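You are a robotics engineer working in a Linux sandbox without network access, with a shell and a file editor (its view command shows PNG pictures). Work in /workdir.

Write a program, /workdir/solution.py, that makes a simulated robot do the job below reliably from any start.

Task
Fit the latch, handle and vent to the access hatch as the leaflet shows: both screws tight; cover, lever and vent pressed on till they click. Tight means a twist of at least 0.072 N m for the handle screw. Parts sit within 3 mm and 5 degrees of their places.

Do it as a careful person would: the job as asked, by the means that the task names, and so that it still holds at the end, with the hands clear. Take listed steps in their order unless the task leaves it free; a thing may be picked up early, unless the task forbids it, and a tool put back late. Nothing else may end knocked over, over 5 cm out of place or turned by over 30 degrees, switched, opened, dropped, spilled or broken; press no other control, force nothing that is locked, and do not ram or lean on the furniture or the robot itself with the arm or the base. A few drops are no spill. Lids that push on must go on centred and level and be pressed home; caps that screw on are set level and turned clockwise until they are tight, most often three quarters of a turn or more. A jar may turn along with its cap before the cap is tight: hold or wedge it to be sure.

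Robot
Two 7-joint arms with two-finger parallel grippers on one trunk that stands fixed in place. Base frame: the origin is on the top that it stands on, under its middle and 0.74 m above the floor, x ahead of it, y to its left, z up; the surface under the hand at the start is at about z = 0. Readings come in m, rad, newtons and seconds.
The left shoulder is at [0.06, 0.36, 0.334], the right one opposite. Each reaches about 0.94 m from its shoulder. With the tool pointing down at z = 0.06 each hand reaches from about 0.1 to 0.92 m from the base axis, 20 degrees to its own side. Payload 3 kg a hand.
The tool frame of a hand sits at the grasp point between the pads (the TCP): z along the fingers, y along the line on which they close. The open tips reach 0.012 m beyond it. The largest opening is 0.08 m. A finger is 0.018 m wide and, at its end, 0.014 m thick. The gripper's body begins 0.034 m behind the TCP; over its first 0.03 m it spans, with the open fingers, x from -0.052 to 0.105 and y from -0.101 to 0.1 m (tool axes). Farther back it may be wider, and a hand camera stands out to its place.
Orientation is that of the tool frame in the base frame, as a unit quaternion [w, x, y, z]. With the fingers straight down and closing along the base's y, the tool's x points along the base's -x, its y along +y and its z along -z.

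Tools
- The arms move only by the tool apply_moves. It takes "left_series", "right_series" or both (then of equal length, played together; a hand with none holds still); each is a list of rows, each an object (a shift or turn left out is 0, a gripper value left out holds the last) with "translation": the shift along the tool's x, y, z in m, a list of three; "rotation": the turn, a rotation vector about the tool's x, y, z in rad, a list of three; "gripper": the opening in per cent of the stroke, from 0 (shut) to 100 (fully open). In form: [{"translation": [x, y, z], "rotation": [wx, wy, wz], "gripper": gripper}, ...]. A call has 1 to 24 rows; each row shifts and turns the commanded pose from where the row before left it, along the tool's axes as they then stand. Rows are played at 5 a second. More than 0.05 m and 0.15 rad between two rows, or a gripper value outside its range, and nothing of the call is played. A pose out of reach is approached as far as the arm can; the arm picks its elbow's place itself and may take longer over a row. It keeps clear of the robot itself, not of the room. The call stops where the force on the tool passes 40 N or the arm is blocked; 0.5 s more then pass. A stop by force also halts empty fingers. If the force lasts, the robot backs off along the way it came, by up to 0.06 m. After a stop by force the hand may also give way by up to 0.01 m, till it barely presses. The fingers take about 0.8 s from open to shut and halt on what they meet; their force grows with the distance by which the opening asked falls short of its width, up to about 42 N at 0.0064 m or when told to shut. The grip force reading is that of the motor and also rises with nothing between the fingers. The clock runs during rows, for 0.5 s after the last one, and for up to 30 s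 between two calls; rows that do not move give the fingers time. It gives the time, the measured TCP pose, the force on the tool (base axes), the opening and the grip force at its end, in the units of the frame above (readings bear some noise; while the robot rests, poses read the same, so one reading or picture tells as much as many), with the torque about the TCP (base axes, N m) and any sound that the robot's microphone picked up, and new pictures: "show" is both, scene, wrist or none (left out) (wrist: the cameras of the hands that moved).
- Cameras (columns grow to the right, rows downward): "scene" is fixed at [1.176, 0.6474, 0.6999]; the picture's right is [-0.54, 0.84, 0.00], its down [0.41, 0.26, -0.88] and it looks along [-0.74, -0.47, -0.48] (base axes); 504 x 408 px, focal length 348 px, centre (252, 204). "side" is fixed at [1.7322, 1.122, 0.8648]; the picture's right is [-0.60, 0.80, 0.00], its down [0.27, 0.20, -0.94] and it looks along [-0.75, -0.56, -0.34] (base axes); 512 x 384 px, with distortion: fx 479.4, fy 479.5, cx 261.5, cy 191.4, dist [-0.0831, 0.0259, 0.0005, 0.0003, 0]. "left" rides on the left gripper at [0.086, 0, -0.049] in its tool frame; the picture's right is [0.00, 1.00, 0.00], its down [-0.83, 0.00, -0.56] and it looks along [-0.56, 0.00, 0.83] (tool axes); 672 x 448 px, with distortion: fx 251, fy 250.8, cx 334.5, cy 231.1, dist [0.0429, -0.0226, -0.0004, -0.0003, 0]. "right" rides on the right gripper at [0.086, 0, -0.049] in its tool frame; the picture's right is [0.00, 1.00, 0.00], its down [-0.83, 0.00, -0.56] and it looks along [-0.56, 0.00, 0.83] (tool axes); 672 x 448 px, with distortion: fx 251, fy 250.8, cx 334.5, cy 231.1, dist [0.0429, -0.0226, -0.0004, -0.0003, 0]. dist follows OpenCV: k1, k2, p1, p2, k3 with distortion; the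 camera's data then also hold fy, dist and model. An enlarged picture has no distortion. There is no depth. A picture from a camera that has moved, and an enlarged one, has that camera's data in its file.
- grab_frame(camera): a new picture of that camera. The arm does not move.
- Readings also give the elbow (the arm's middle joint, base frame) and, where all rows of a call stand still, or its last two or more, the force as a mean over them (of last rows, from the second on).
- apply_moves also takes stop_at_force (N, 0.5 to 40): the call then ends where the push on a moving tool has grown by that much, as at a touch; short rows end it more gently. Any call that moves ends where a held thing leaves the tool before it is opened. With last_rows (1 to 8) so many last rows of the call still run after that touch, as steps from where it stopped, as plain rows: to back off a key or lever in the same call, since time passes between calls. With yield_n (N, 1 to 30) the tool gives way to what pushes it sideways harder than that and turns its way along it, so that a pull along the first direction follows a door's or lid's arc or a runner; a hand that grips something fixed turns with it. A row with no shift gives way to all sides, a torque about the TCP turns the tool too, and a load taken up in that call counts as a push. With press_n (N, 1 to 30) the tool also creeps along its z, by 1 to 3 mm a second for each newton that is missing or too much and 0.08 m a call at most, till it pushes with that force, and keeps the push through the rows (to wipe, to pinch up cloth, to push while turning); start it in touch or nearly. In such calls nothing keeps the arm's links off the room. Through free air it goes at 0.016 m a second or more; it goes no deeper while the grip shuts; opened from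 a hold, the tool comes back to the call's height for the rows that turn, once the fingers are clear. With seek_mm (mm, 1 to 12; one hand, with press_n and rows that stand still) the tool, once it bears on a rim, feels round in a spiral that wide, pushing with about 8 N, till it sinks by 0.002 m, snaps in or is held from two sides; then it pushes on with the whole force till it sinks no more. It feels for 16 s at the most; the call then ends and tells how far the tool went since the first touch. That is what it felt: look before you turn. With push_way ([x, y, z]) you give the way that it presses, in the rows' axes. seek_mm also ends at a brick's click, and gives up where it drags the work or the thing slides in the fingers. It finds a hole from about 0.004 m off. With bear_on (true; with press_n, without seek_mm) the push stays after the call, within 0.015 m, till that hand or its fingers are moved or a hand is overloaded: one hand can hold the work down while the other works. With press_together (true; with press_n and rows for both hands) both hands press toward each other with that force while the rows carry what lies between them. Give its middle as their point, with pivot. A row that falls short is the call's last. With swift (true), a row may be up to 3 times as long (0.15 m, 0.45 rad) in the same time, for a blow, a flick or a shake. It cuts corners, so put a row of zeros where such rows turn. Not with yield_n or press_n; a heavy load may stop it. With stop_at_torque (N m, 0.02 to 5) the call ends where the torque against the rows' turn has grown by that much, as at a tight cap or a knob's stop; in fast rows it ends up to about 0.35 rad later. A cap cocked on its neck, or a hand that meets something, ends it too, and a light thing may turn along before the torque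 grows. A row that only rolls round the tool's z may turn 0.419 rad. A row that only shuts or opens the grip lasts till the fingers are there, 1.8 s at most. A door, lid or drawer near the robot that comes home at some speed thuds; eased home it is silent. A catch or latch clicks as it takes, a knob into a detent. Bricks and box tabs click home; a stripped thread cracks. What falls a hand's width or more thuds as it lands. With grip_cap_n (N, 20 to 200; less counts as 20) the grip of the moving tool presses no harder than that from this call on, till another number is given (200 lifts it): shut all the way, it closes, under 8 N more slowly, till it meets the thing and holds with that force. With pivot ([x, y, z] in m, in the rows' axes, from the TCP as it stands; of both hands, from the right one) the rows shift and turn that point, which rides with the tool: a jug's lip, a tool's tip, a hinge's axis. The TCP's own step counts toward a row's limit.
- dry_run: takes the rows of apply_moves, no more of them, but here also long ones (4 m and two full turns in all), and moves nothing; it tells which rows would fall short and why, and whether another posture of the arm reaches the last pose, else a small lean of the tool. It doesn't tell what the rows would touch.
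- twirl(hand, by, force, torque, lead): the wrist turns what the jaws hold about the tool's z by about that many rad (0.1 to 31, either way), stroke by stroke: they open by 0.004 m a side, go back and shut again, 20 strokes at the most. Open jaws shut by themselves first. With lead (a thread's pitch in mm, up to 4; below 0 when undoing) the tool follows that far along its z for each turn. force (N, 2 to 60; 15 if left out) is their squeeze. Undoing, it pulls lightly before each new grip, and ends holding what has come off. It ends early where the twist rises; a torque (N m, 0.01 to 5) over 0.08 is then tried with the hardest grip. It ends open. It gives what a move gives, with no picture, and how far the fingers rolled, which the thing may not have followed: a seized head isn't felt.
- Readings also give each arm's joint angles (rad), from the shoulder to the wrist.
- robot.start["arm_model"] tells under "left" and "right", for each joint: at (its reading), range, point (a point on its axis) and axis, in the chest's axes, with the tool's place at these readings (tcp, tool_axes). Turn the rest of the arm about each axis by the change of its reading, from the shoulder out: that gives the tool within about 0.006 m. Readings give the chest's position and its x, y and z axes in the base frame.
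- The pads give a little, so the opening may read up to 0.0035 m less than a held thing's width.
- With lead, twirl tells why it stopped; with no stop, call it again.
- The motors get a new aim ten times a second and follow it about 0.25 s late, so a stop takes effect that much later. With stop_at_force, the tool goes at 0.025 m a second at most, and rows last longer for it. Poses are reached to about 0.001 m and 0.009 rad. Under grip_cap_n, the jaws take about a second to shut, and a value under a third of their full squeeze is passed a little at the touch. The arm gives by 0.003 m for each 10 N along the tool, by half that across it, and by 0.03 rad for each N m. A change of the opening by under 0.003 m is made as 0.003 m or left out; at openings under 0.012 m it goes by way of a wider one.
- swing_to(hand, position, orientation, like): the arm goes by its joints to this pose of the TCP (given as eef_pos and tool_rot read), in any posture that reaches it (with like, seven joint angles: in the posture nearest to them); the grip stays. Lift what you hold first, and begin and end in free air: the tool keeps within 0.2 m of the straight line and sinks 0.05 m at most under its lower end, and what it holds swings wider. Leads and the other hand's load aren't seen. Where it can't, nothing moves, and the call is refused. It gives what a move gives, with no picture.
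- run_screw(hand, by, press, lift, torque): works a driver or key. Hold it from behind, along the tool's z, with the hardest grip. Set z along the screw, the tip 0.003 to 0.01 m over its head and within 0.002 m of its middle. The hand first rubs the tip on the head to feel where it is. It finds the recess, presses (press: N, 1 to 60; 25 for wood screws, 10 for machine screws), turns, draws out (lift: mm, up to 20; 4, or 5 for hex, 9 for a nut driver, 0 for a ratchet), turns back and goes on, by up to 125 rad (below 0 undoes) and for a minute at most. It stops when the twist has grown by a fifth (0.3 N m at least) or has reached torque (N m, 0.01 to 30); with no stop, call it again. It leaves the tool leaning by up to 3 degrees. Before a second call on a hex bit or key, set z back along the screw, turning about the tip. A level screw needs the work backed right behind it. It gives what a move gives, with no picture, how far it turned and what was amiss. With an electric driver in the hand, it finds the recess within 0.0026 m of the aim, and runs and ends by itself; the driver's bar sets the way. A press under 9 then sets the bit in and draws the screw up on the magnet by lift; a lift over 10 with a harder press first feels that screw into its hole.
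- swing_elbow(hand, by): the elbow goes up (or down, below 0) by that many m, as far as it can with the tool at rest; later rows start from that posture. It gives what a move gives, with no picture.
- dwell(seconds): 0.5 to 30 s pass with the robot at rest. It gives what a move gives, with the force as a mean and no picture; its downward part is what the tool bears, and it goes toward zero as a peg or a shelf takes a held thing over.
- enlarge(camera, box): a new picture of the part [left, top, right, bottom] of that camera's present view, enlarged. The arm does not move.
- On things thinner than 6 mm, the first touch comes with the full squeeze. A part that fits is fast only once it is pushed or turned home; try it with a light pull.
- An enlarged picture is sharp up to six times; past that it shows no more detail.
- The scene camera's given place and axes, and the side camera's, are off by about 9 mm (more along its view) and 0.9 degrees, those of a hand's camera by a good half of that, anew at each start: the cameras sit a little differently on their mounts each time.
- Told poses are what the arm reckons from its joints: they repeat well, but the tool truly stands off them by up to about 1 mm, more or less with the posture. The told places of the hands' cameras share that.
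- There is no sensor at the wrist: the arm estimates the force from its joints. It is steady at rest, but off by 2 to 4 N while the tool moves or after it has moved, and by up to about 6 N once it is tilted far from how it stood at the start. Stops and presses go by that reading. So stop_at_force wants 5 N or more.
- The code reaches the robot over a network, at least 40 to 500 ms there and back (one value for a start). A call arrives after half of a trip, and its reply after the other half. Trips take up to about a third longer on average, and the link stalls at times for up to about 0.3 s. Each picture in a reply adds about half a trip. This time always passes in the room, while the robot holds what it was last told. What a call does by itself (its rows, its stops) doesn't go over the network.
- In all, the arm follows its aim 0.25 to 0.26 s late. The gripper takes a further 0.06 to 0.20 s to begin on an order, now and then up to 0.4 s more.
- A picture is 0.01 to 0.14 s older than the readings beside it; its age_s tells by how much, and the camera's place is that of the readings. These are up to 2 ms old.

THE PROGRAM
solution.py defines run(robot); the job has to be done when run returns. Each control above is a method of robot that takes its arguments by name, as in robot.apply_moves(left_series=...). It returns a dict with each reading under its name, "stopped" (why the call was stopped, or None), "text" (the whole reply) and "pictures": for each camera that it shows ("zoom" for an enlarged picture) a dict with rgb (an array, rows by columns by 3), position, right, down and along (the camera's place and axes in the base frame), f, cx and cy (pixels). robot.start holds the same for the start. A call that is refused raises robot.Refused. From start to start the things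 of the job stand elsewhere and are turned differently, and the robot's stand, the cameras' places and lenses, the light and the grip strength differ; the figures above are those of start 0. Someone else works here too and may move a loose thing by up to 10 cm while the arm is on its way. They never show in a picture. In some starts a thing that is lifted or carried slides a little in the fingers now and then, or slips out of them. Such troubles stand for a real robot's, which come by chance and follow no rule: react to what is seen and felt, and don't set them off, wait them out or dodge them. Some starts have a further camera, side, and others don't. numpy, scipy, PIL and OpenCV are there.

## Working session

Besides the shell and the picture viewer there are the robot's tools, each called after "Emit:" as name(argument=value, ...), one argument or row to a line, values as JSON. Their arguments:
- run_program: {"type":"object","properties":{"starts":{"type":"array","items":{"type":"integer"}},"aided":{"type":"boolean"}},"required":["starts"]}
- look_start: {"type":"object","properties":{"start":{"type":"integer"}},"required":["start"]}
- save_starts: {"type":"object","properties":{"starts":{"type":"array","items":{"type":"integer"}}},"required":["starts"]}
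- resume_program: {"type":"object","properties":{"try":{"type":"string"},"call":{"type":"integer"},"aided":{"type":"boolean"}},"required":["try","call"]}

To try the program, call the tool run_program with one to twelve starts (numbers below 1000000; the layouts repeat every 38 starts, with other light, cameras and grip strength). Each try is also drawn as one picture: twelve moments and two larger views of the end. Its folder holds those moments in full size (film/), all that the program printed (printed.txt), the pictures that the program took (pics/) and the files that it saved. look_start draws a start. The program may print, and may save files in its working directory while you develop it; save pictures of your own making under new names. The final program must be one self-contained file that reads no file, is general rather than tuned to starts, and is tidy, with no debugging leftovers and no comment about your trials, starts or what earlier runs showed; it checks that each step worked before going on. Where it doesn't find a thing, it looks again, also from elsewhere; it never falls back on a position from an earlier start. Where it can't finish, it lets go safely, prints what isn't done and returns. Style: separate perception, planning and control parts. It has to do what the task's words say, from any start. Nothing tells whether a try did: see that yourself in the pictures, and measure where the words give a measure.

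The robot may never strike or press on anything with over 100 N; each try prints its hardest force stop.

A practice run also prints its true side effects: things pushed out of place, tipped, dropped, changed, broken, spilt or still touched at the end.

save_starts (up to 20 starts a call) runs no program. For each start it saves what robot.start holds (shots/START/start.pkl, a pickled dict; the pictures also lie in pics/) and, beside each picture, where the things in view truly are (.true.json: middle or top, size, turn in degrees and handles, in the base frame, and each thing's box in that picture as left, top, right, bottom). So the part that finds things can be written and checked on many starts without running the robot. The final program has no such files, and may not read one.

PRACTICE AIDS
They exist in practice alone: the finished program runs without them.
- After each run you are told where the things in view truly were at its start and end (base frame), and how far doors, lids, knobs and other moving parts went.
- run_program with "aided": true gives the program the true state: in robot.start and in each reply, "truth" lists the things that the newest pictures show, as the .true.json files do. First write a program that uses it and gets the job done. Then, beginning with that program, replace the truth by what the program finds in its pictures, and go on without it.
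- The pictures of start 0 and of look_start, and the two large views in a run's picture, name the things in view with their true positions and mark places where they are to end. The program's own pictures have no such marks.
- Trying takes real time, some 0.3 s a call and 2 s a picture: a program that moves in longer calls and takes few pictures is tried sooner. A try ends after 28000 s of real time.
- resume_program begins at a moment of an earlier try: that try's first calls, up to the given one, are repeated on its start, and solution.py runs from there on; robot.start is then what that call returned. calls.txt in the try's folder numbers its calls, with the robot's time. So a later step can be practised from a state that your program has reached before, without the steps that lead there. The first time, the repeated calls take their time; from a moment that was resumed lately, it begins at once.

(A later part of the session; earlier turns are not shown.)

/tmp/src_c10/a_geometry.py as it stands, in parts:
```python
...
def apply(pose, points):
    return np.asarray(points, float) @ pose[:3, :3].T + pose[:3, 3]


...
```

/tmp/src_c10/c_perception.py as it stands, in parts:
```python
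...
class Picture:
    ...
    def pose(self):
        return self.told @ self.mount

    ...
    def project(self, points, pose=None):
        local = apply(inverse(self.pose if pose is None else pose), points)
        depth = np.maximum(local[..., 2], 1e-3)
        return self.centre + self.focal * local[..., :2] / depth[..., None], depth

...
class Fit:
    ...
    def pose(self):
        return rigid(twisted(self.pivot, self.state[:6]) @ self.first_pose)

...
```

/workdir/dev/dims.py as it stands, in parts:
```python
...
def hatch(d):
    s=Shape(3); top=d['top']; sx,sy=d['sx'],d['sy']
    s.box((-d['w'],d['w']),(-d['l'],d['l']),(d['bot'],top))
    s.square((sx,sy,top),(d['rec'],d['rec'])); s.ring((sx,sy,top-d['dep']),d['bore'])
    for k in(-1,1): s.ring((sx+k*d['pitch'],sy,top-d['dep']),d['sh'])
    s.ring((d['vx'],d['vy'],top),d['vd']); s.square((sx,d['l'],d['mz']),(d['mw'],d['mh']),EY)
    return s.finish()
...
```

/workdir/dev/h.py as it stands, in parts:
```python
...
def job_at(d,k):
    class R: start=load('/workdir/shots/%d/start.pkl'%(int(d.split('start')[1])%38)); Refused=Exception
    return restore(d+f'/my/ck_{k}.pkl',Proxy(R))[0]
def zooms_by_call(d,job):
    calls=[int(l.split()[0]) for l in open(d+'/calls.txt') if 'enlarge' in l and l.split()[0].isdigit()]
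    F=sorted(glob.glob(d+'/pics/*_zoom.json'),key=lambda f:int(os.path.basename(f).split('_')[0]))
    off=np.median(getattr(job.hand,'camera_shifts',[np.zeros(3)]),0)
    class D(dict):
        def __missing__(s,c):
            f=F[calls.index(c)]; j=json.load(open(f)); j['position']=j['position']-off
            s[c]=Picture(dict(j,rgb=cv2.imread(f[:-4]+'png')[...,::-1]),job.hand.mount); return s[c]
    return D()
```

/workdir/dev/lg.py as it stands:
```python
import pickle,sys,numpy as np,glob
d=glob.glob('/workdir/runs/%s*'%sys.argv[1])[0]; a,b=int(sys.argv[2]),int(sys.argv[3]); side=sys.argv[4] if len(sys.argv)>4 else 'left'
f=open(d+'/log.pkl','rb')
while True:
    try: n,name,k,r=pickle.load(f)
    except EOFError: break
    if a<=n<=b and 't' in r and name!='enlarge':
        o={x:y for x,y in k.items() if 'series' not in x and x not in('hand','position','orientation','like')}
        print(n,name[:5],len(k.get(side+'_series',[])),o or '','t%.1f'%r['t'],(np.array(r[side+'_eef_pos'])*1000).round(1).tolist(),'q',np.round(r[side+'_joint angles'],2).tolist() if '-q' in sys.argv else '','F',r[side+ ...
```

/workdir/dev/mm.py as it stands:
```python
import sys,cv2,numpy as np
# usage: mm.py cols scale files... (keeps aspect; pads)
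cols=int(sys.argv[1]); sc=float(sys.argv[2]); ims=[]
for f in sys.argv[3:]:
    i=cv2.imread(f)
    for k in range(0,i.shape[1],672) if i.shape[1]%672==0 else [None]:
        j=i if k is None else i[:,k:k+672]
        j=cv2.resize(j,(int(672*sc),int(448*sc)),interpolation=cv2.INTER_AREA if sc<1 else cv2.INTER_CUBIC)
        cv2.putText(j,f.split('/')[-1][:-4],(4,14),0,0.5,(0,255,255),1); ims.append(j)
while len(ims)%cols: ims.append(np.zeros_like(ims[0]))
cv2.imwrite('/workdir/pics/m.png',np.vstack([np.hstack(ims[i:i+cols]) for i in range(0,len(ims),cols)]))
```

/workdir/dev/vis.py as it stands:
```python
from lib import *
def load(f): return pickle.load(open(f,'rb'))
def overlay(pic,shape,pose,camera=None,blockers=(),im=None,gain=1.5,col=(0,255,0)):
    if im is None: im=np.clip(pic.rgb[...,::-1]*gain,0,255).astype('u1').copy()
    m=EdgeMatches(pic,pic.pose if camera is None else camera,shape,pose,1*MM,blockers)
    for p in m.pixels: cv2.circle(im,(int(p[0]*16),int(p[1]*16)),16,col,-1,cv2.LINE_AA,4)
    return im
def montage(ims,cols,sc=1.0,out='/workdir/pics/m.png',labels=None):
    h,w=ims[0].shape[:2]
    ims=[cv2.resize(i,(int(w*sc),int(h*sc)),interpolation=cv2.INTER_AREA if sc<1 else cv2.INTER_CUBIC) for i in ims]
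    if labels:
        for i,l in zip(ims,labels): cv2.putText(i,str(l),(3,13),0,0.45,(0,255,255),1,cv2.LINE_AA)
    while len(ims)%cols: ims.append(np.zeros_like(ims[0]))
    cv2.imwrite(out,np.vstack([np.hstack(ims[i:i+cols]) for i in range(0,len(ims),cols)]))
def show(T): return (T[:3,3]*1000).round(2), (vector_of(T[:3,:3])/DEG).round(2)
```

```bash
cd /workdir; sed -n '/STEP 9/,/STEP 10/p' runs/033_start76/log.txt | grep -v REFUSED | cut -c1-170; echo; sed -n '/STEP 9/,$p' runs/033_start86/log.txt | grep -v "REFUSED\|refit" | cut -c1-150
```

```text
STEP 9 fit the lever real 1348
  #492 t908 133 confirm lever s0.72 sh1.00 d [-0.8 -0.2 -0.8][0.9 -0.8 -0.5]
  #492 t908 TAKE lever lean 16 open 21  tcp [23.0 -11.0 36.8]
  #494 t919 134 glance lever s0.76 sh1.00 d [0.5 0.5 0.3][-0.0 -0.0 0.1]
  #499 t931 135 measure_load lever s0.69 sh0.87 d [0.0 0.1 -1.5][-0.5 0.2 -0.3]
  #499 t931 136 measure_load lever s0.73 sh0.82 d [0.2 -0.0 -2.0][-0.5 -2.1 -0.1]
  #499 t931 gap 13.6
  #502 t936 137 measure_load lever s0.71 sh0.87 d [0.0 -0.1 -0.1][-0.1 -0.1 0.1]
  #504 t940 LETGO lever lean 0 F [2.0 -1.4 -0.9] at [74.8 12.0 65.8][-52.5 -90.3 90.6]
  #511 t948 138 confirm lever s0.79 sh1.00 d [-0.1 0.4 -1.8][0.6 -1.9 0.3]
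  #511 t948 TAKE lever lean 47 open 28  tcp [0.0 -6.7 10.4]
  #513 t952 139 glance lever s0.78 sh0.62 d [-0.4 -0.6 -0.4][-0.0 -0.0 0.1]
  #518 t958 140 measure_load lever s0.70 sh0.41 d [0.0 -0.0 -0.5][-0.6 -0.9 -0.1]
  #518 t958 gap 17.2
  #522 t965 141 measure_load lever s0.76 sh0.39 d [0.0 0.1 0.1][0.2 -0.6 0.1]
  #523 t965 142 refit_hatch cover s0.80 sh0.94 d [-0.6 0.1 -0.0][0.0 0.0 0.1]
  #525 t967 143 measure_load lever s0.78 sh0.40 d [-0.3 0.0 0.1][0.1 0.0 0.2]
  #526 t967 144 refit_hatch cover s0.85 sh0.96 d [0.1 0.3 -0.0][0.0 -0.0 0.0]
  #529 t972 REPLY row 8 (left hand): touch as was asked; the commanded pose no  z 84.0 F [5.1 -0.8 2.5]
  #530 t975 REPLY row 11 (left hand): touch as was asked; the commanded pose n  z 83.9 F [3.6 -0.3 2.8]
  #531 t976 LETGO lever lean 44 F [5.0 -1.9 0.2] at [-61.8 38.0 73.8][-0.0 -0.1 -89.9]
  #539 t990 145 refit_hatch cover s0.74 sh0.79 d [0.5 -0.8 -0.0][-0.0 0.0 0.2]
  #539 t990 146 inspect lever s0.31 sh1.00 d [1.0 -1.9 -0.3][2.0 2.6 -1.7]
  #539 t990 147 inspect lever s0.63 sh1.00 d [1.3 -3.4 -4.0][7.4 3.9 -0.4]
Trouble while trying to fit the lever: the lever is not at its seat.
  #543 t997 148 locate_hatch hatch s0.92 sh0.71 d [-0.9 -0.1 0.0][0.0 -0.0 -0.5]
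  #547 t1002 149 refit_hatch cover s0.76 sh0.70 d [-0.1 -0.2 0.0][0.0 -0.0 0.3]
  #547 t1002 150 inspect lever s0.27 sh1.00 d [-0.0 -0.4 2.0][1.2 0.0 0.5]
  #547 t1002 151 inspect lever s0.63 sh1.00 d [1.6 -3.5 -3.6][7.5 4.0 0.1]
  #557 t1022 152 confirm lever s0.67 sh1.00 d [1.3 -0.4 -0.2][1.4 4.1 -0.2]
  #557 t1022 TAKE lever lean 8 open 28  tcp [0.0 0.0 21.0]
  #559 t1024 153 glance lever s0.72 sh1.00 d [-0.0 -0.2 -0.1][0.0 -0.0 0.0]
  #565 t1035 154 measure_load lever s0.79 sh0.49 d [-1.1 -0.1 0.2][0.9 -0.2 0.7]
  #565 t1035 gap 20.0
  #567 t1036 155 measure_load lever s0.78 sh0.49 d [-0.1 0.0 0.0][0.0 0.0 -0.1]
  #568 t1036 156 refit_hatch cover s0.86 sh0.97 d [-0.1 0.1 -0.0][-0.0 0.0 0.1]
  #570 t1038 157 measure_load lever s0.74 sh0.49 d [0.1 -0.0 -0.1][0.1 0.1 0.1]
  #571 t1038 158 refit_hatch cover s0.83 sh0.88 d [0.0 -0.1 -0.0][-0.0 0.0 0.1]
  #574 t1044 REPLY row 11 (left hand): touch as was asked; the commanded pose n  z 91.1 F [-3.4 0.3 6.5]
  #575 t1047 REPLY row 11 (left hand): touch as was asked; the commanded pose n heard: snap z 90.2 F [-0.9 -0.8 1.7]
  #576 t1048 LETGO lever lean 1 F [-0.8 -1.1 1.0] at [-62.2 37.8 69.0][-0.2 -0.2 -89.8]
  #583 t1057 159 refit_hatch cover s0.79 sh0.79 d [-0.1 0.3 -0.0][-0.0 0.0 0.0]
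  #583 t1057 160 inspect lever s0.68 sh1.00 d [0.0 -0.1 -1.4][-0.2 0.2 0.5]
  #583 t1057 161 inspect lever s0.68 sh1.00 d [-0.1 0.3 -0.9][0.1 0.1 0.3]
 ck 10 call 583
STEP 10 fit the vent real 1583

STEP 9 fit the lever real 1136
  #379 t756 115 confirm lever s0.73 sh1.00 d [-0.1 -0.1 0.2][-0.4 0.5 -0.2]
  #379 t756 TAKE lever lean 15 open 28  tcp [0.0 -5.3 9.3]
  #384 t777 116 glance lever s0.75 sh1.00 d [0.2 -0.5 -0.0][0.0 0.0 -0.0]
  #388 t788 REPLY row 11 (left hand): the held thing left the tool; the comman  z 106.0 F [-1.5 0.0 1.8]
Trouble while trying to fit the lever: the lever slipped out of the fingers.
  #393 t798 117 locate_hatch hatch s0.94 sh0.75 d [-0.2 -0.8 0.0][-0.0 0.0 0.1]
  #397 t807 118 confirm lever s0.22 sh1.00 d [-5.2 -6.4 1.5][1.9 0.3 2.0]
  #409 t839 119 confirm lever s0.76 sh1.00 d [-0.1 0.7 0.5][0.2 -0.1 0.1]
  #409 t839 TAKE lever lean 45 open 28  tcp [0.0 5.4 4.6]
  #414 t860 120 glance lever s0.77 sh0.90 d [0.6 -0.4 -0.2][-0.0 0.0 0.3]
  #419 t871 121 measure_load lever s0.76 sh0.89 d [1.2 0.2 -2.0][0.6 -0.3 -0.2]
  #419 t871 gap 17.2
  #422 t878 122 measure_load lever s0.74 sh0.88 d [-0.1 0.1 -0.1][-0.4 -2.9 0.2]
  #424 t882 LETGO lever lean 45 F [-2.7 1.6 6.8] at [62.7 -0.4 67.6][30.7 113.0 107.6]
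  #431 t894 123 confirm lever s0.75 sh1.00 d [0.4 1.4 -1.5][2.5 -2.4 0.3]
  #431 t894 TAKE lever lean 29 open 28  tcp [0.0 5.6 13.2]
  #433 t899 124 glance lever s0.74 sh0.99 d [0.5 0.5 0.4][0.0 0.0 0.1]
  #438 t907 125 measure_load lever s0.83 sh0.91 d [0.9 0.1 -0.2][0.3 -0.3 0.2]
  #438 t907 gap 17.2
  #441 t913 126 measure_load lever s0.72 sh0.92 d [-0.5 0.2 0.1][-0.3 -0.5 -0.3]
  #444 t916 128 measure_load lever s0.71 sh0.92 d [-0.3 0.1 0.1][-0.1 -0.2 -0.2]
  #448 t924 REPLY row 11 (left hand): touch as was asked; the commanded pose n  z 83.1 F [-2.1 -1.9 4.4]
  #449 t926 REPLY row 10 (left hand): touch as was asked; the commanded pose n  z 83.1 F [-2.3 -0.9 6.0]
  #450 t928 LETGO lever lean 61 F [-2.3 -1.2 6.0] at [-61.9 38.2 70.1][-0.0 0.3 -90.1]
  #457 t941 131 inspect lever s0.35 sh1.00 d [-0.4 -0.7 0.5][-0.3 -1.5 0.1]
  #457 t941 132 inspect lever s0.72 sh1.00 d [-1.1 -3.0 0.8][7.2 -1.4 -0.2]
Trouble while trying to fit the lever: the lever is not at its seat.
  #461 t949 133 locate_hatch hatch s0.96 sh0.66 d [-0.4 0.1 0.0][0.0 0.0 -0.1]
  #486 t993 134 review lever s0.39 sh1.00 d [-1.2 -2.3 -0.1][0.4 0.2 1.0]
  #486 t993 135 review vent s0.93 sh1.00 d [0.5 -0.4 0.1][0.0 0.0 -0.2]
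  #490 t1000 137 inspect lever s0.34 sh1.00 d [-0.4 -1.1 0.3][-0.2 -1.4 0.2]
  #490 t1000 138 inspect lever s0.73 sh1.00 d [-0.9 -3.1 0.7][7.1 -1.4 -0.1]
  #500 t1022 139 confirm lever s0.69 sh1.00 d [-0.0 -0.2 0.2][1.2 -0.9 -0.3]
  #500 t1022 TAKE lever lean 1 open 28  tcp [-0.4 0.0 21.0]
  #502 t1026 140 glance lever s0.73 sh1.00 d [-0.3 -0.3 -0.1][0.0 0.0 0.1]
  #508 t1038 141 measure_load lever s0.81 sh0.59 d [-0.6 0.4 -0.3][0.4 1.3 0.9]
  #508 t1038 gap 20.0
  #510 t1039 142 measure_load lever s0.84 sh0.58 d [0.3 -0.2 -0.3][0.2 -0.6 1.4]
  #513 t1042 144 measure_load lever s0.80 sh0.59 d [-0.2 -0.2 0.1][0.4 0.1 2.2]
  #514 t1042 SLID the lever has slid in the fingers
  #517 t1046 146 measure_load lever s0.80 sh0.58 d [0.3 0.3 -0.2][-0.6 -0.1 -3.5]
  #518 t1046 SLID the lever has slid in the fingers
  #520 t1049 148 measure_load lever s0.82 sh0.58 d [-0.1 -0.1 0.1][0.2 0.3 1.3]
  #523 t1052 150 measure_load lever s0.81 sh0.59 d [-0.3 -0.2 0.1][0.4 -0.1 2.1]
  #524 t1052 SLID the lever has slid in the fingers
  #527 t1056 152 measure_load lever s0.77 sh0.58 d [0.2 0.1 -0.1][-0.2 0.1 -1.1]
  #530 t1059 154 measure_load lever s0.78 sh0.58 d [-0.0 0.3 -0.1][-0.3 -0.4 -2.3]
  #531 t1059 SLID the lever has slid in the fingers
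  #534 t1063 156 measure_load lever s0.83 sh0.59 d [-0.1 -0.1 0.3][0.2 0.9 1.4]
  #537 t1065 158 measure_load lever s0.80 sh0.56 d [0.4 -0.3 -0.4][0.3 -0.9 2.3]
  #538 t1065 SLID the lever has slid in the fingers
Trouble while trying to fit the lever: the lever can't be held the right way.
  #543 t1075 160 locate_hatch hatch s0.97 sh0.68 d [-0.4 -0.0 0.0][0.0 -0.0 -0.1]
  #545 t1079 161 measure_load lever s0.73 sh0.60 d [-0.2 -0.2 0.3][0.3 0.9 2.3]
  #546 t1079 SLID the lever has slid in the fingers
  #548 t1082 163 measure_load lever s0.76 sh0.59 d [0.1 0.3 -0.1][-0.5 -0.3 -3.2]
  #549 t1082 SLID the lever has slid in the fingers
  #551 t1086 165 measure_load lever s0.80 sh0.59 d [-0.1 0.3 0.2][-0.3 0.4 -2.7]
  #552 t1086 SLID the lever has slid in the fingers
  #554 t1089 167 measure_load lever s0.83 sh0.59 d [0.2 -0.2 -0.2][0.2 -0.4 1.5]
  #557 t1091 169 measure_load lever s0.81 sh0.59 d [-0.3 0.2 0.1][-0.2 0.0 -1.4]
  #561 t1099 REPLY row 11 (left hand): touch as was asked; the commanded pose n heard: snap z 89.8 F [-0.8 1.7 -2.6]
  #562 t1100 LETGO lever lean 9 F [-1.1 0.9 -3.1] at [-61.7 37.6 69.6][-0.1 -0.1 -90.0]
  #569 t1111 172 inspect lever s0.71 sh1.00 d [-0.0 0.1 -0.8][-0.2 0.1 1.0]
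 ck 10 call 569
STEP 10 fit the vent real 1654
  #573 t1119 173 confirm vent s0.90 sh1.00 d [0.3 -0.2 0.2][-0.2 0.1 0.4]
  #573 t1119 TAKE vent lean 8 open 66  tcp [1.1 0.6 25.6]
  #575 t1124 174 glance vent s0.88 sh1.00 d [-0.2 0.1 0.5][-0.0 0.0 -0.7]
  #580 t1134 175 measure_load vent s0.80 sh0.95 d [-0.1 0.2 -0.0][0.2 0.1 -0.2]
  #580 t1134 gap 56.5
  #582 t1137 176 measure_load vent s0.81 sh0.95 d [-0.1 0.1 0.0][-0.0 -0.1 -0.0]
  #585 t1140 178 measure_load vent s0.81 sh0.95 d [0.0 -0.0 -0.0][-0.0 -0.0 0.0]
  #588 t1144 REPLY row 4 (left hand): touch as was asked; the commanded pose no  z 78.8 F [-1.2 -1.0 1.6]
  #590 t1146 REPLY row 4 (left hand): touch as was asked; the commanded pose no  z 78.3 F [-0.9 0.3 1.7]
  #592 t1147 180 measure_load vent s0.79 sh0.95 d [-0.2 -0.0 0.3][0.5 5.3 -0.4]
  #595 t1152 REPLY row 5 (left hand): touch as was asked; the commanded pose no  z 79.2 F [-1.7 -0.2 2.7]
  #597 t1154 REPLY row 4 (left hand): touch as was asked; the commanded pose no  z 78.4 F [-1.7 -0.3 1.5]
  #599 t1155 182 measure_load vent s0.80 sh0.96 d [0.1 -0.1 -0.1][0.5 4.1 -0.5]
  #600 t1155 SLID the vent has slid in the fingers
  #603 t1160 184 measure_load vent s0.80 sh0.96 d [0.2 -0.0 -0.2][0.1 0.3 -0.2]
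  #606 t1162 186 measure_load vent s0.80 sh0.96 d [0.1 0.1 -0.1][-0.1 0.1 0.1]
  #609 t1166 REPLY row 4 (left hand): touch as was asked; the commanded pose no  z 79.0 F [-1.0 0.0 1.7]
  #611 t1169 REPLY row 3 (left hand): touch as was asked; the commanded pose no  z 78.4 F [-2.0 -1.3 0.1]
  #613 t1170 188 measure_load vent s0.81 sh0.96 d [-0.1 0.0 0.0][0.0 0.8 -0.0]
  #616 t1174 REPLY row 5 (left hand): touch as was asked; the commanded pose no  z 78.4 F [-0.8 -0.4 0.8]
  #618 t1176 REPLY row 3 (left hand): touch as was asked; the commanded pose no  z 78.6 F [-1.4 0.1 2.9]
  #620 t1178 190 measure_load vent s0.80 sh0.96 d [0.0 -0.0 -0.1][0.1 1.4 -0.1]
  #623 t1182 REPLY row 4 (left hand): touch as was asked; the commanded pose no  z 78.9 F [-0.8 -0.6 1.8]
  #625 t1184 REPLY row 4 (left hand): touch as was asked; the commanded pose no  z 78.1 F [-0.7 0.3 0.8]
  #627 t1186 192 measure_load vent s0.81 sh0.96 d [0.3 -0.1 -0.4][0.3 4.8 -0.3]
  #628 t1186 SLID the vent has slid in the fingers
  #631 t1190 194 measure_load vent s0.86 sh0.94 d [0.7 -0.0 -0.3][0.0 0.9 0.2]
  #634 t1192 196 measure_load vent s0.87 sh0.93 d [0.2 0.1 0.2][-0.0 1.0 -0.0]
  #637 t1197 REPLY row 5 (left hand): touch as was asked; the commanded pose no  z 78.9 F [-1.9 -1.0 3.0]
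  #639 t1199 REPLY row 4 (left hand): touch as was asked; the commanded pose no  z 78.4 F [-1.3 1.4 2.1]
  #641 t1200 198 measure_load vent s0.83 sh0.88 d [0.2 -0.1 -0.4][0.1 1.4 -0.1]
  #644 t1205 LETGO vent lean 27 F [-1.8 0.4 1.6] at [61.8 -22.1 47.7][0.0 -0.2 -15.1]
  #650 t1218 REPLY row 9 (left hand): touch as was asked; the commanded pose no  z 77.2 F [-1.8 0.0 4.7]
  #651 t1222 REPLY row 13 (left hand): touch as was asked; the commanded pose n heard: snap z 76.3 F [-3.6 -0.6 6.2]
  #658 t1230 201 inspect vent s0.88 sh1.00 d [-0.4 0.6 -0.3][-0.1 0.0 0.1]
 ck 11 call 658
END real 1836 calls 658 t 1230.3
```

```bash
cd /workdir/runs/033_start82/my; python3 /workdir/dev/mm.py 4 0.6 087_* 089_* 098_* 113_* 115_* 125_* 122_*
```

```text
(no output)
```

View /workdir/pics/m.png

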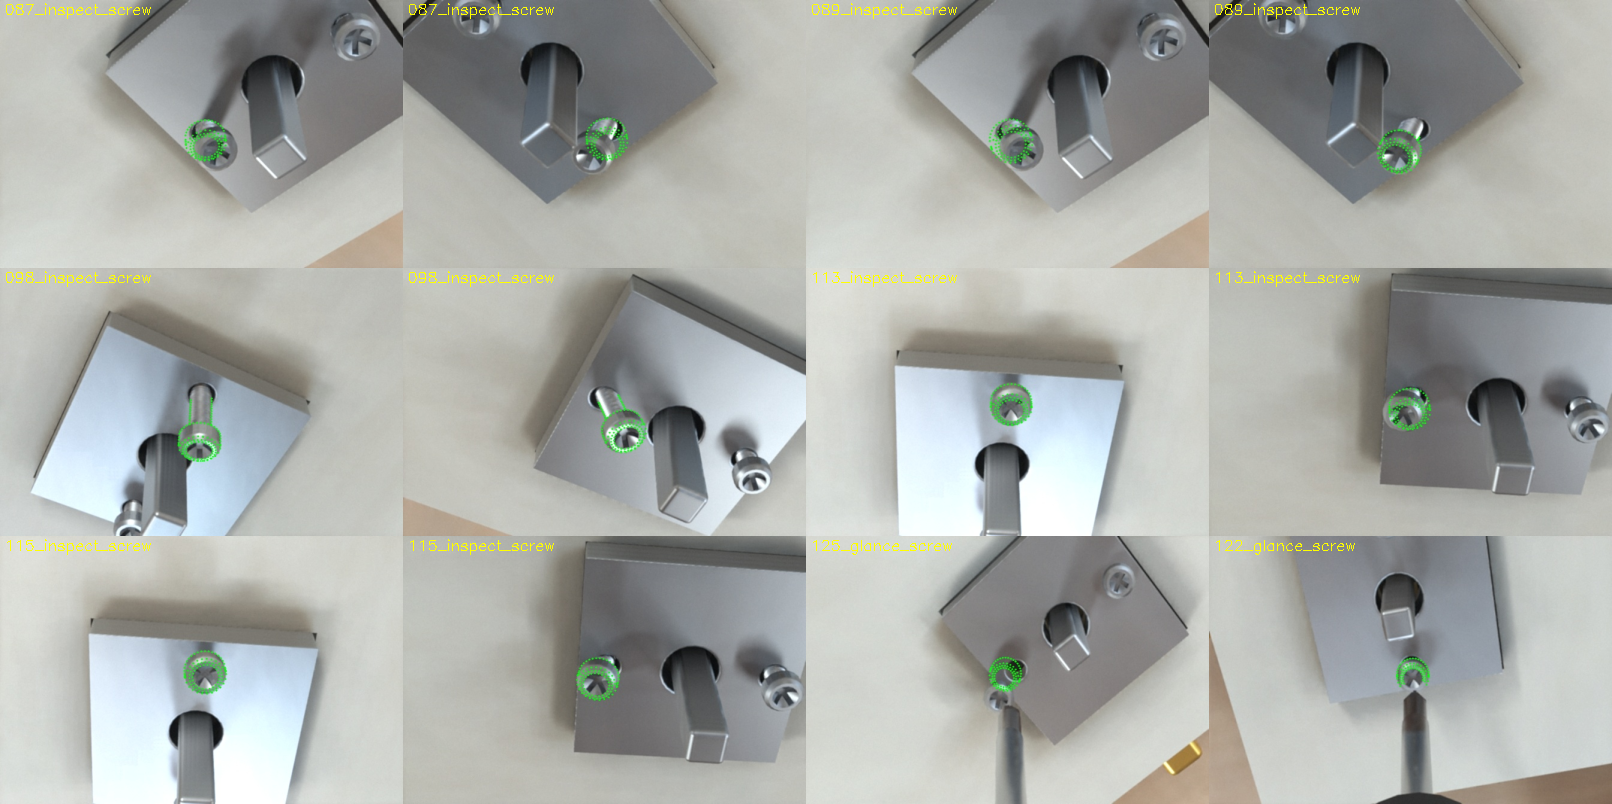

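```bash
cd /workdir/dev; cat > t50.py <<'EOF'
from h import *
d='/workdir/runs/033_start82'; job=job_at(d,7); Z=zooms_by_call(d,job)
calls=[int(l.split()[0]) for l in open(d+'/calls.txt') if 'enlarge' in l and l.split()[0].isdigit()]
cs=[c for c in calls if 355<c<380]; print(cs)
w=job.world; ims=[]
for c in (359,368,370,374,377,379):
    p=Z[c]; px,dep=p.project(apply(w.hatch.pose@SPINDLE_AXIS,np.array([[0,0,.065]])))
    r=0.045*p.focal/dep[0]; M=np.array([[250/r,0,250-px[0,0]*250/r],[0,250/r,250-px[0,1]*250/r]])
    im=cv2.warpAffine(p.rgb[...,::-1],M,(500,500),flags=cv2.INTER_CUBIC); cv2.putText(im,str(c),(4,14),0,.5,(0,255,255)); ims.append(im)
cv2.imwrite('/workdir/pics/m.png',np.vstack([np.hstack(ims[:3]),np.hstack(ims[3:])]))
EOF
python3 t50.py; python3 lg.py 033_start82 355 376 right
```

```text
[357, 359, 360, 362, 368, 370, 372, 374, 377, 379]
356 swing 0  t690.5 [514.8, -360.9, 305.4] q  F [-1.5, -0.2, -3.4] gap 42.0 
358 apply 2  t692.6 [514.2, -360.9, 289.9] q  F [1.7, 1.2, -2.4] gap 42.0 
361 apply 1  t695.2 [513.2, -361.0, 279.3] q  F [1.3, 1.2, -2.7] gap 42.0 
363 apply 1  t696.9 [513.7, -360.8, 270.4] q  F [0.5, 0.6, -2.6] gap 42.0 
364 run_s 0 {'by': 120, 'press': 10, 'lift': 4, 'torque': 0.12} t722.9 [513.9, -359.3, 256.5] q  F [0.1, -0.6, -6.4] gap 41.8 the twist has grown
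365 apply 3  t724.4 [514.1, -359.2, 302.6] q  F [1.0, 0.3, -2.9] gap 42.0 
366 swing 0  t726.2 [530.0, -418.9, 311.3] q  F [0.3, 0.5, -2.4] gap 42.0 
367 swing 0  t727.6 [525.4, -416.1, 257.9] q  F [0.9, 1.5, -1.7] gap 42.0 
369 swing 0  t731.9 [422.8, -399.6, 321.2] q  F [1.7, 0.4, -3.7] gap 42.0 
371 swing 0  t735.0 [539.2, -392.4, 305.0] q  F [-0.9, 0.7, -1.5] gap 42.0 
373 apply 2  t737.0 [539.2, -392.4, 290.1] q  F [-0.7, -0.3, 0.3] gap 42.0 
375 apply 2  t739.1 [538.7, -392.2, 305.4] q  F [-0.3, -0.1, -2.7] gap 42.0 
376 swing 0  t741.0 [571.9, -447.8, 257.1] q  F [-0.1, 0.7, -0.7] gap 42.0 
```

View /workdir/pics/m.png

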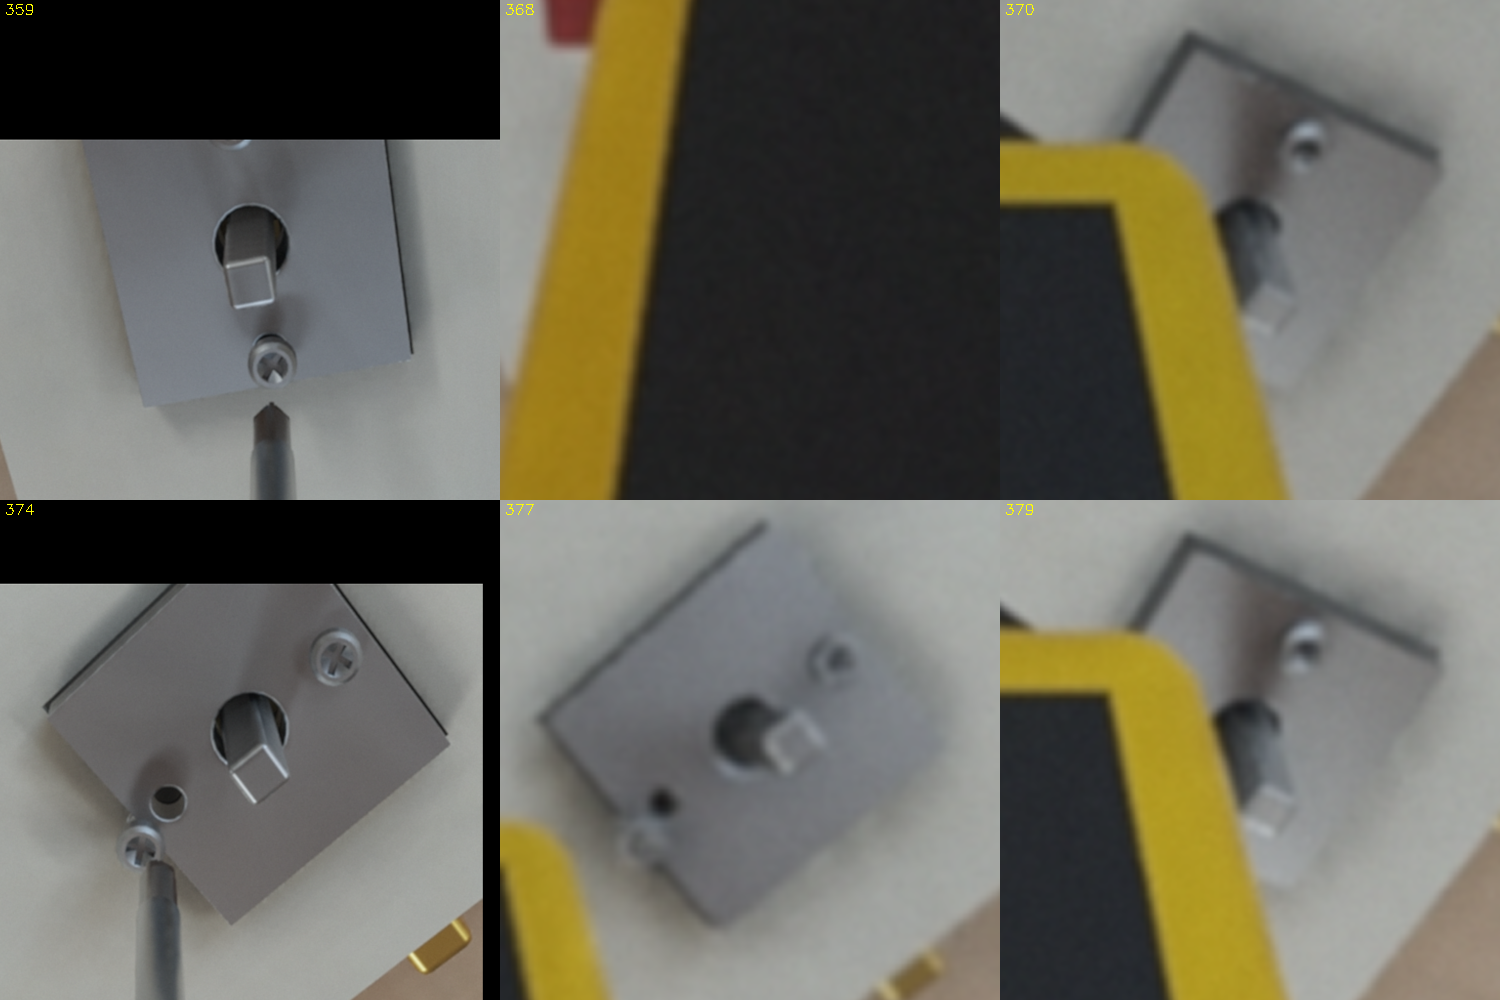

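```bash
cd /workdir/dev; python3 lg.py 033_start80 472 476; sed -n '44,58p;118,150p' ../runs/033_start80/log.txt | grep -v REFUSED | cut -c1-160; cd ../runs/033_start80/my; python3 /workdir/dev/mm.py 4 0.6 150_* 152_* 154_* $(ls | grep "inspect_screw" | sed -n '3,5p')
```

```text
472 apply 1  t826.2 [518.4, 171.7, 106.6] q  F [0.1, -0.9, -3.7] gap 17.0 
473 apply 7 {'stop_at_force': 8} t828.3 [518.6, 171.7, 86.7] q  F [1.0, -1.3, -2.5] gap 17.0 
474 apply 1  t829.6 [518.6, 171.8, 86.8] q  F [0.9, -0.4, -0.7] gap 23.2 
475 apply 11  t832.5 [543.9, 172.7, 148.2] q  F [0.3, -1.3, -2.2] gap 23.2 
476 apply 1  t834.0 [544.0, 173.0, 148.0] q  F [0.1, -1.3, -2.2] gap 79.9 
  #132 t229 27 inspect cassette s0.66 sh0.83 d [0.7 0.5 -0.7][-0.7 -0.8 1.3]
  #132 t229 28 inspect cassette s0.67 sh0.79 d [0.4 0.5 -10.2][2.4 -2.9 3.1]
 ck 4 call 132
STEP 4 fit the rose plate real 310
  #136 t236 29 confirm plate s0.90 sh1.00 d [0.4 -0.1 0.1][-0.2 -0.3 0.0]
  #136 t236 TAKE rose plate lean 15 open 60  tcp [3.5 0.0 17.9]
  #138 t239 30 glance plate s0.90 sh1.00 d [-0.2 0.4 0.5][-0.0 0.0 -0.0]
Trouble while trying to fit the rose plate: the fingers missed the rose plate.
  #148 t258 31 locate_hatch hatch s0.93 sh0.99 d [0.2 0.1 0.0][0.0 -0.0 -0.0]
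  #152 t265 32 confirm plate s0.04 sh1.00 d [2.2 1.0 -0.0][-0.0 -0.0 -0.1]
  #152 t265 33 confirm plate s0.04 sh1.00 d [3.9 -1.4 -0.2][8.6 3.5 0.5]
  #162 t279 34 confirm plate s0.87 sh1.00 d [-0.1 -0.2 0.2][0.1 -0.3 0.0]
  #162 t279 TAKE rose plate lean 0 open 60  tcp [0.0 0.0 16.7]
  #164 t281 35 glance plate s0.92 sh1.00 d [-0.1 -0.0 0.8][-0.0 -0.0 -0.1]
  #169 t292 36 measure_load plate s0.90 sh0.91 d [-0.2 -0.1 0.7][0.3 -0.1 0.1]
  #283 t494 76 measure_load screw s0.87 sh0.73 d [3.0 0.6 -0.0][0.1 0.2 -0.0]
  #283 t494 77 measure_load screw s0.87 sh0.74 d [5.4 0.0 0.7][-0.0 47.9 0.1]
  #284 t494 78 refit_hatch plate s0.80 sh0.79 d [0.5 0.0 -0.0][0.0 -0.0 -0.0]
  #286 t497 79 measure_load screw s0.88 sh0.72 d [3.3 0.6 -0.2][0.1 2.9 -0.1]
  #286 t497 80 measure_load screw s0.88 sh0.72 d [5.4 0.0 0.4][-0.1 48.0 -0.1]
  #287 t497 81 refit_hatch plate s0.78 sh0.71 d [0.2 -0.3 0.0][-0.0 0.0 0.2]
  #291 t502 82 measure_load screw s0.88 sh0.72 d [3.1 0.8 0.1][-2.1 -1.5 0.7]
  #291 t502 83 measure_load screw s0.88 sh0.72 d [5.4 -0.0 0.6][0.0 48.0 -0.0]
  #292 t504 LETGO second screw lean 35 F [-0.8 -1.0 0.7] at [-42.9 38.0 76.2][1.3 -2.1 -44.9]
  #299 t514 84 refit_hatch plate s0.86 sh0.40 d [-0.0 0.2 -0.0][-0.0 -0.0 0.2]
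  #299 t514 85 inspect screw s0.54 sh0.80 d [-0.4 -0.1 3.8][-1.4 -2.5 0.0]
  #299 t514 86 inspect hole s0.58 sh1.00 d [-0.0 -0.0 0.0][0.0 -0.0 0.0]
  #299 t514 87 inspect screw s0.62 sh0.84 d [-1.1 -1.6 -9.3][0.3 -9.6 -0.3]
Trouble while trying to fit the second screw: the second screw is not at its seat.
  #303 t521 88 locate_hatch hatch s0.94 sh0.80 d [-0.7 0.0 0.0][0.0 -0.0 0.1]
  #307 t527 89 refit_hatch plate s0.86 sh0.69 d [0.5 0.0 0.0][0.0 0.0 -0.0]
  #307 t527 90 inspect screw s0.46 sh0.84 d [0.0 0.6 10.6][-1.1 -2.7 0.0]
  #307 t527 91 inspect hole s0.60 sh1.00 d [0.2 -0.0 0.1][-0.0 0.0 0.0]
  #307 t527 92 inspect screw s0.82 sh0.85 d [-2.1 1.1 -1.9][-2.1 -11.7 -0.3]
  #311 t532 93 confirm screw s0.37 sh0.39 d [-1.0 -2.4 0.0][0.0 0.0 19.2]
  #311 t532 94 confirm screw s0.83 sh0.85 d [-0.1 0.1 0.1][0.2 0.0 -0.2]
  #311 t532 TAKE second screw lean 7 open 17  tcp [0.3 0.3 4.7]
  #313 t538 95 glance screw s0.59 sh0.43 d [0.1 -0.4 0.1][0.0 0.0 1.6]
  #318 t545 96 measure_load screw s0.94 sh0.79 d [4.0 0.6 -0.1][-0.8 -0.1 0.2]
  #318 t545 97 measure_load screw s0.94 sh0.79 d [4.8 0.0 -2.5][0.0 47.8 -0.0]
  #318 t545 gap 7.8
  #320 t548 98 measure_load screw s0.93 sh0.80 d [3.0 0.6 -0.0][-0.0 -0.1 -0.2]
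  #320 t548 99 measure_load screw s0.93 sh0.79 d [4.8 -0.0 -2.5][-0.2 48.1 0.1]
  #321 t548 100 refit_hatch plate s0.89 sh0.62 d [0.0 -0.1 0.0][0.0 0.0 0.1]
  #323 t550 101 measure_load screw s0.90 sh0.79 d [3.0 0.6 -0.0][0.1 0.0 -0.1]
  #323 t550 102 measure_load screw s0.90 sh0.79 d [4.8 -0.0 -2.5][-0.0 47.9 -0.0]
  #324 t550 103 refit_hatch plate s0.89 sh0.57 d [0.1 0.2 0.0][-0.0 0.0 -0.1]
  #328 t555 104 measure_load screw s0.90 sh0.75 d [3.0 0.6 -0.0][-0.0 -0.1 -0.0]
```

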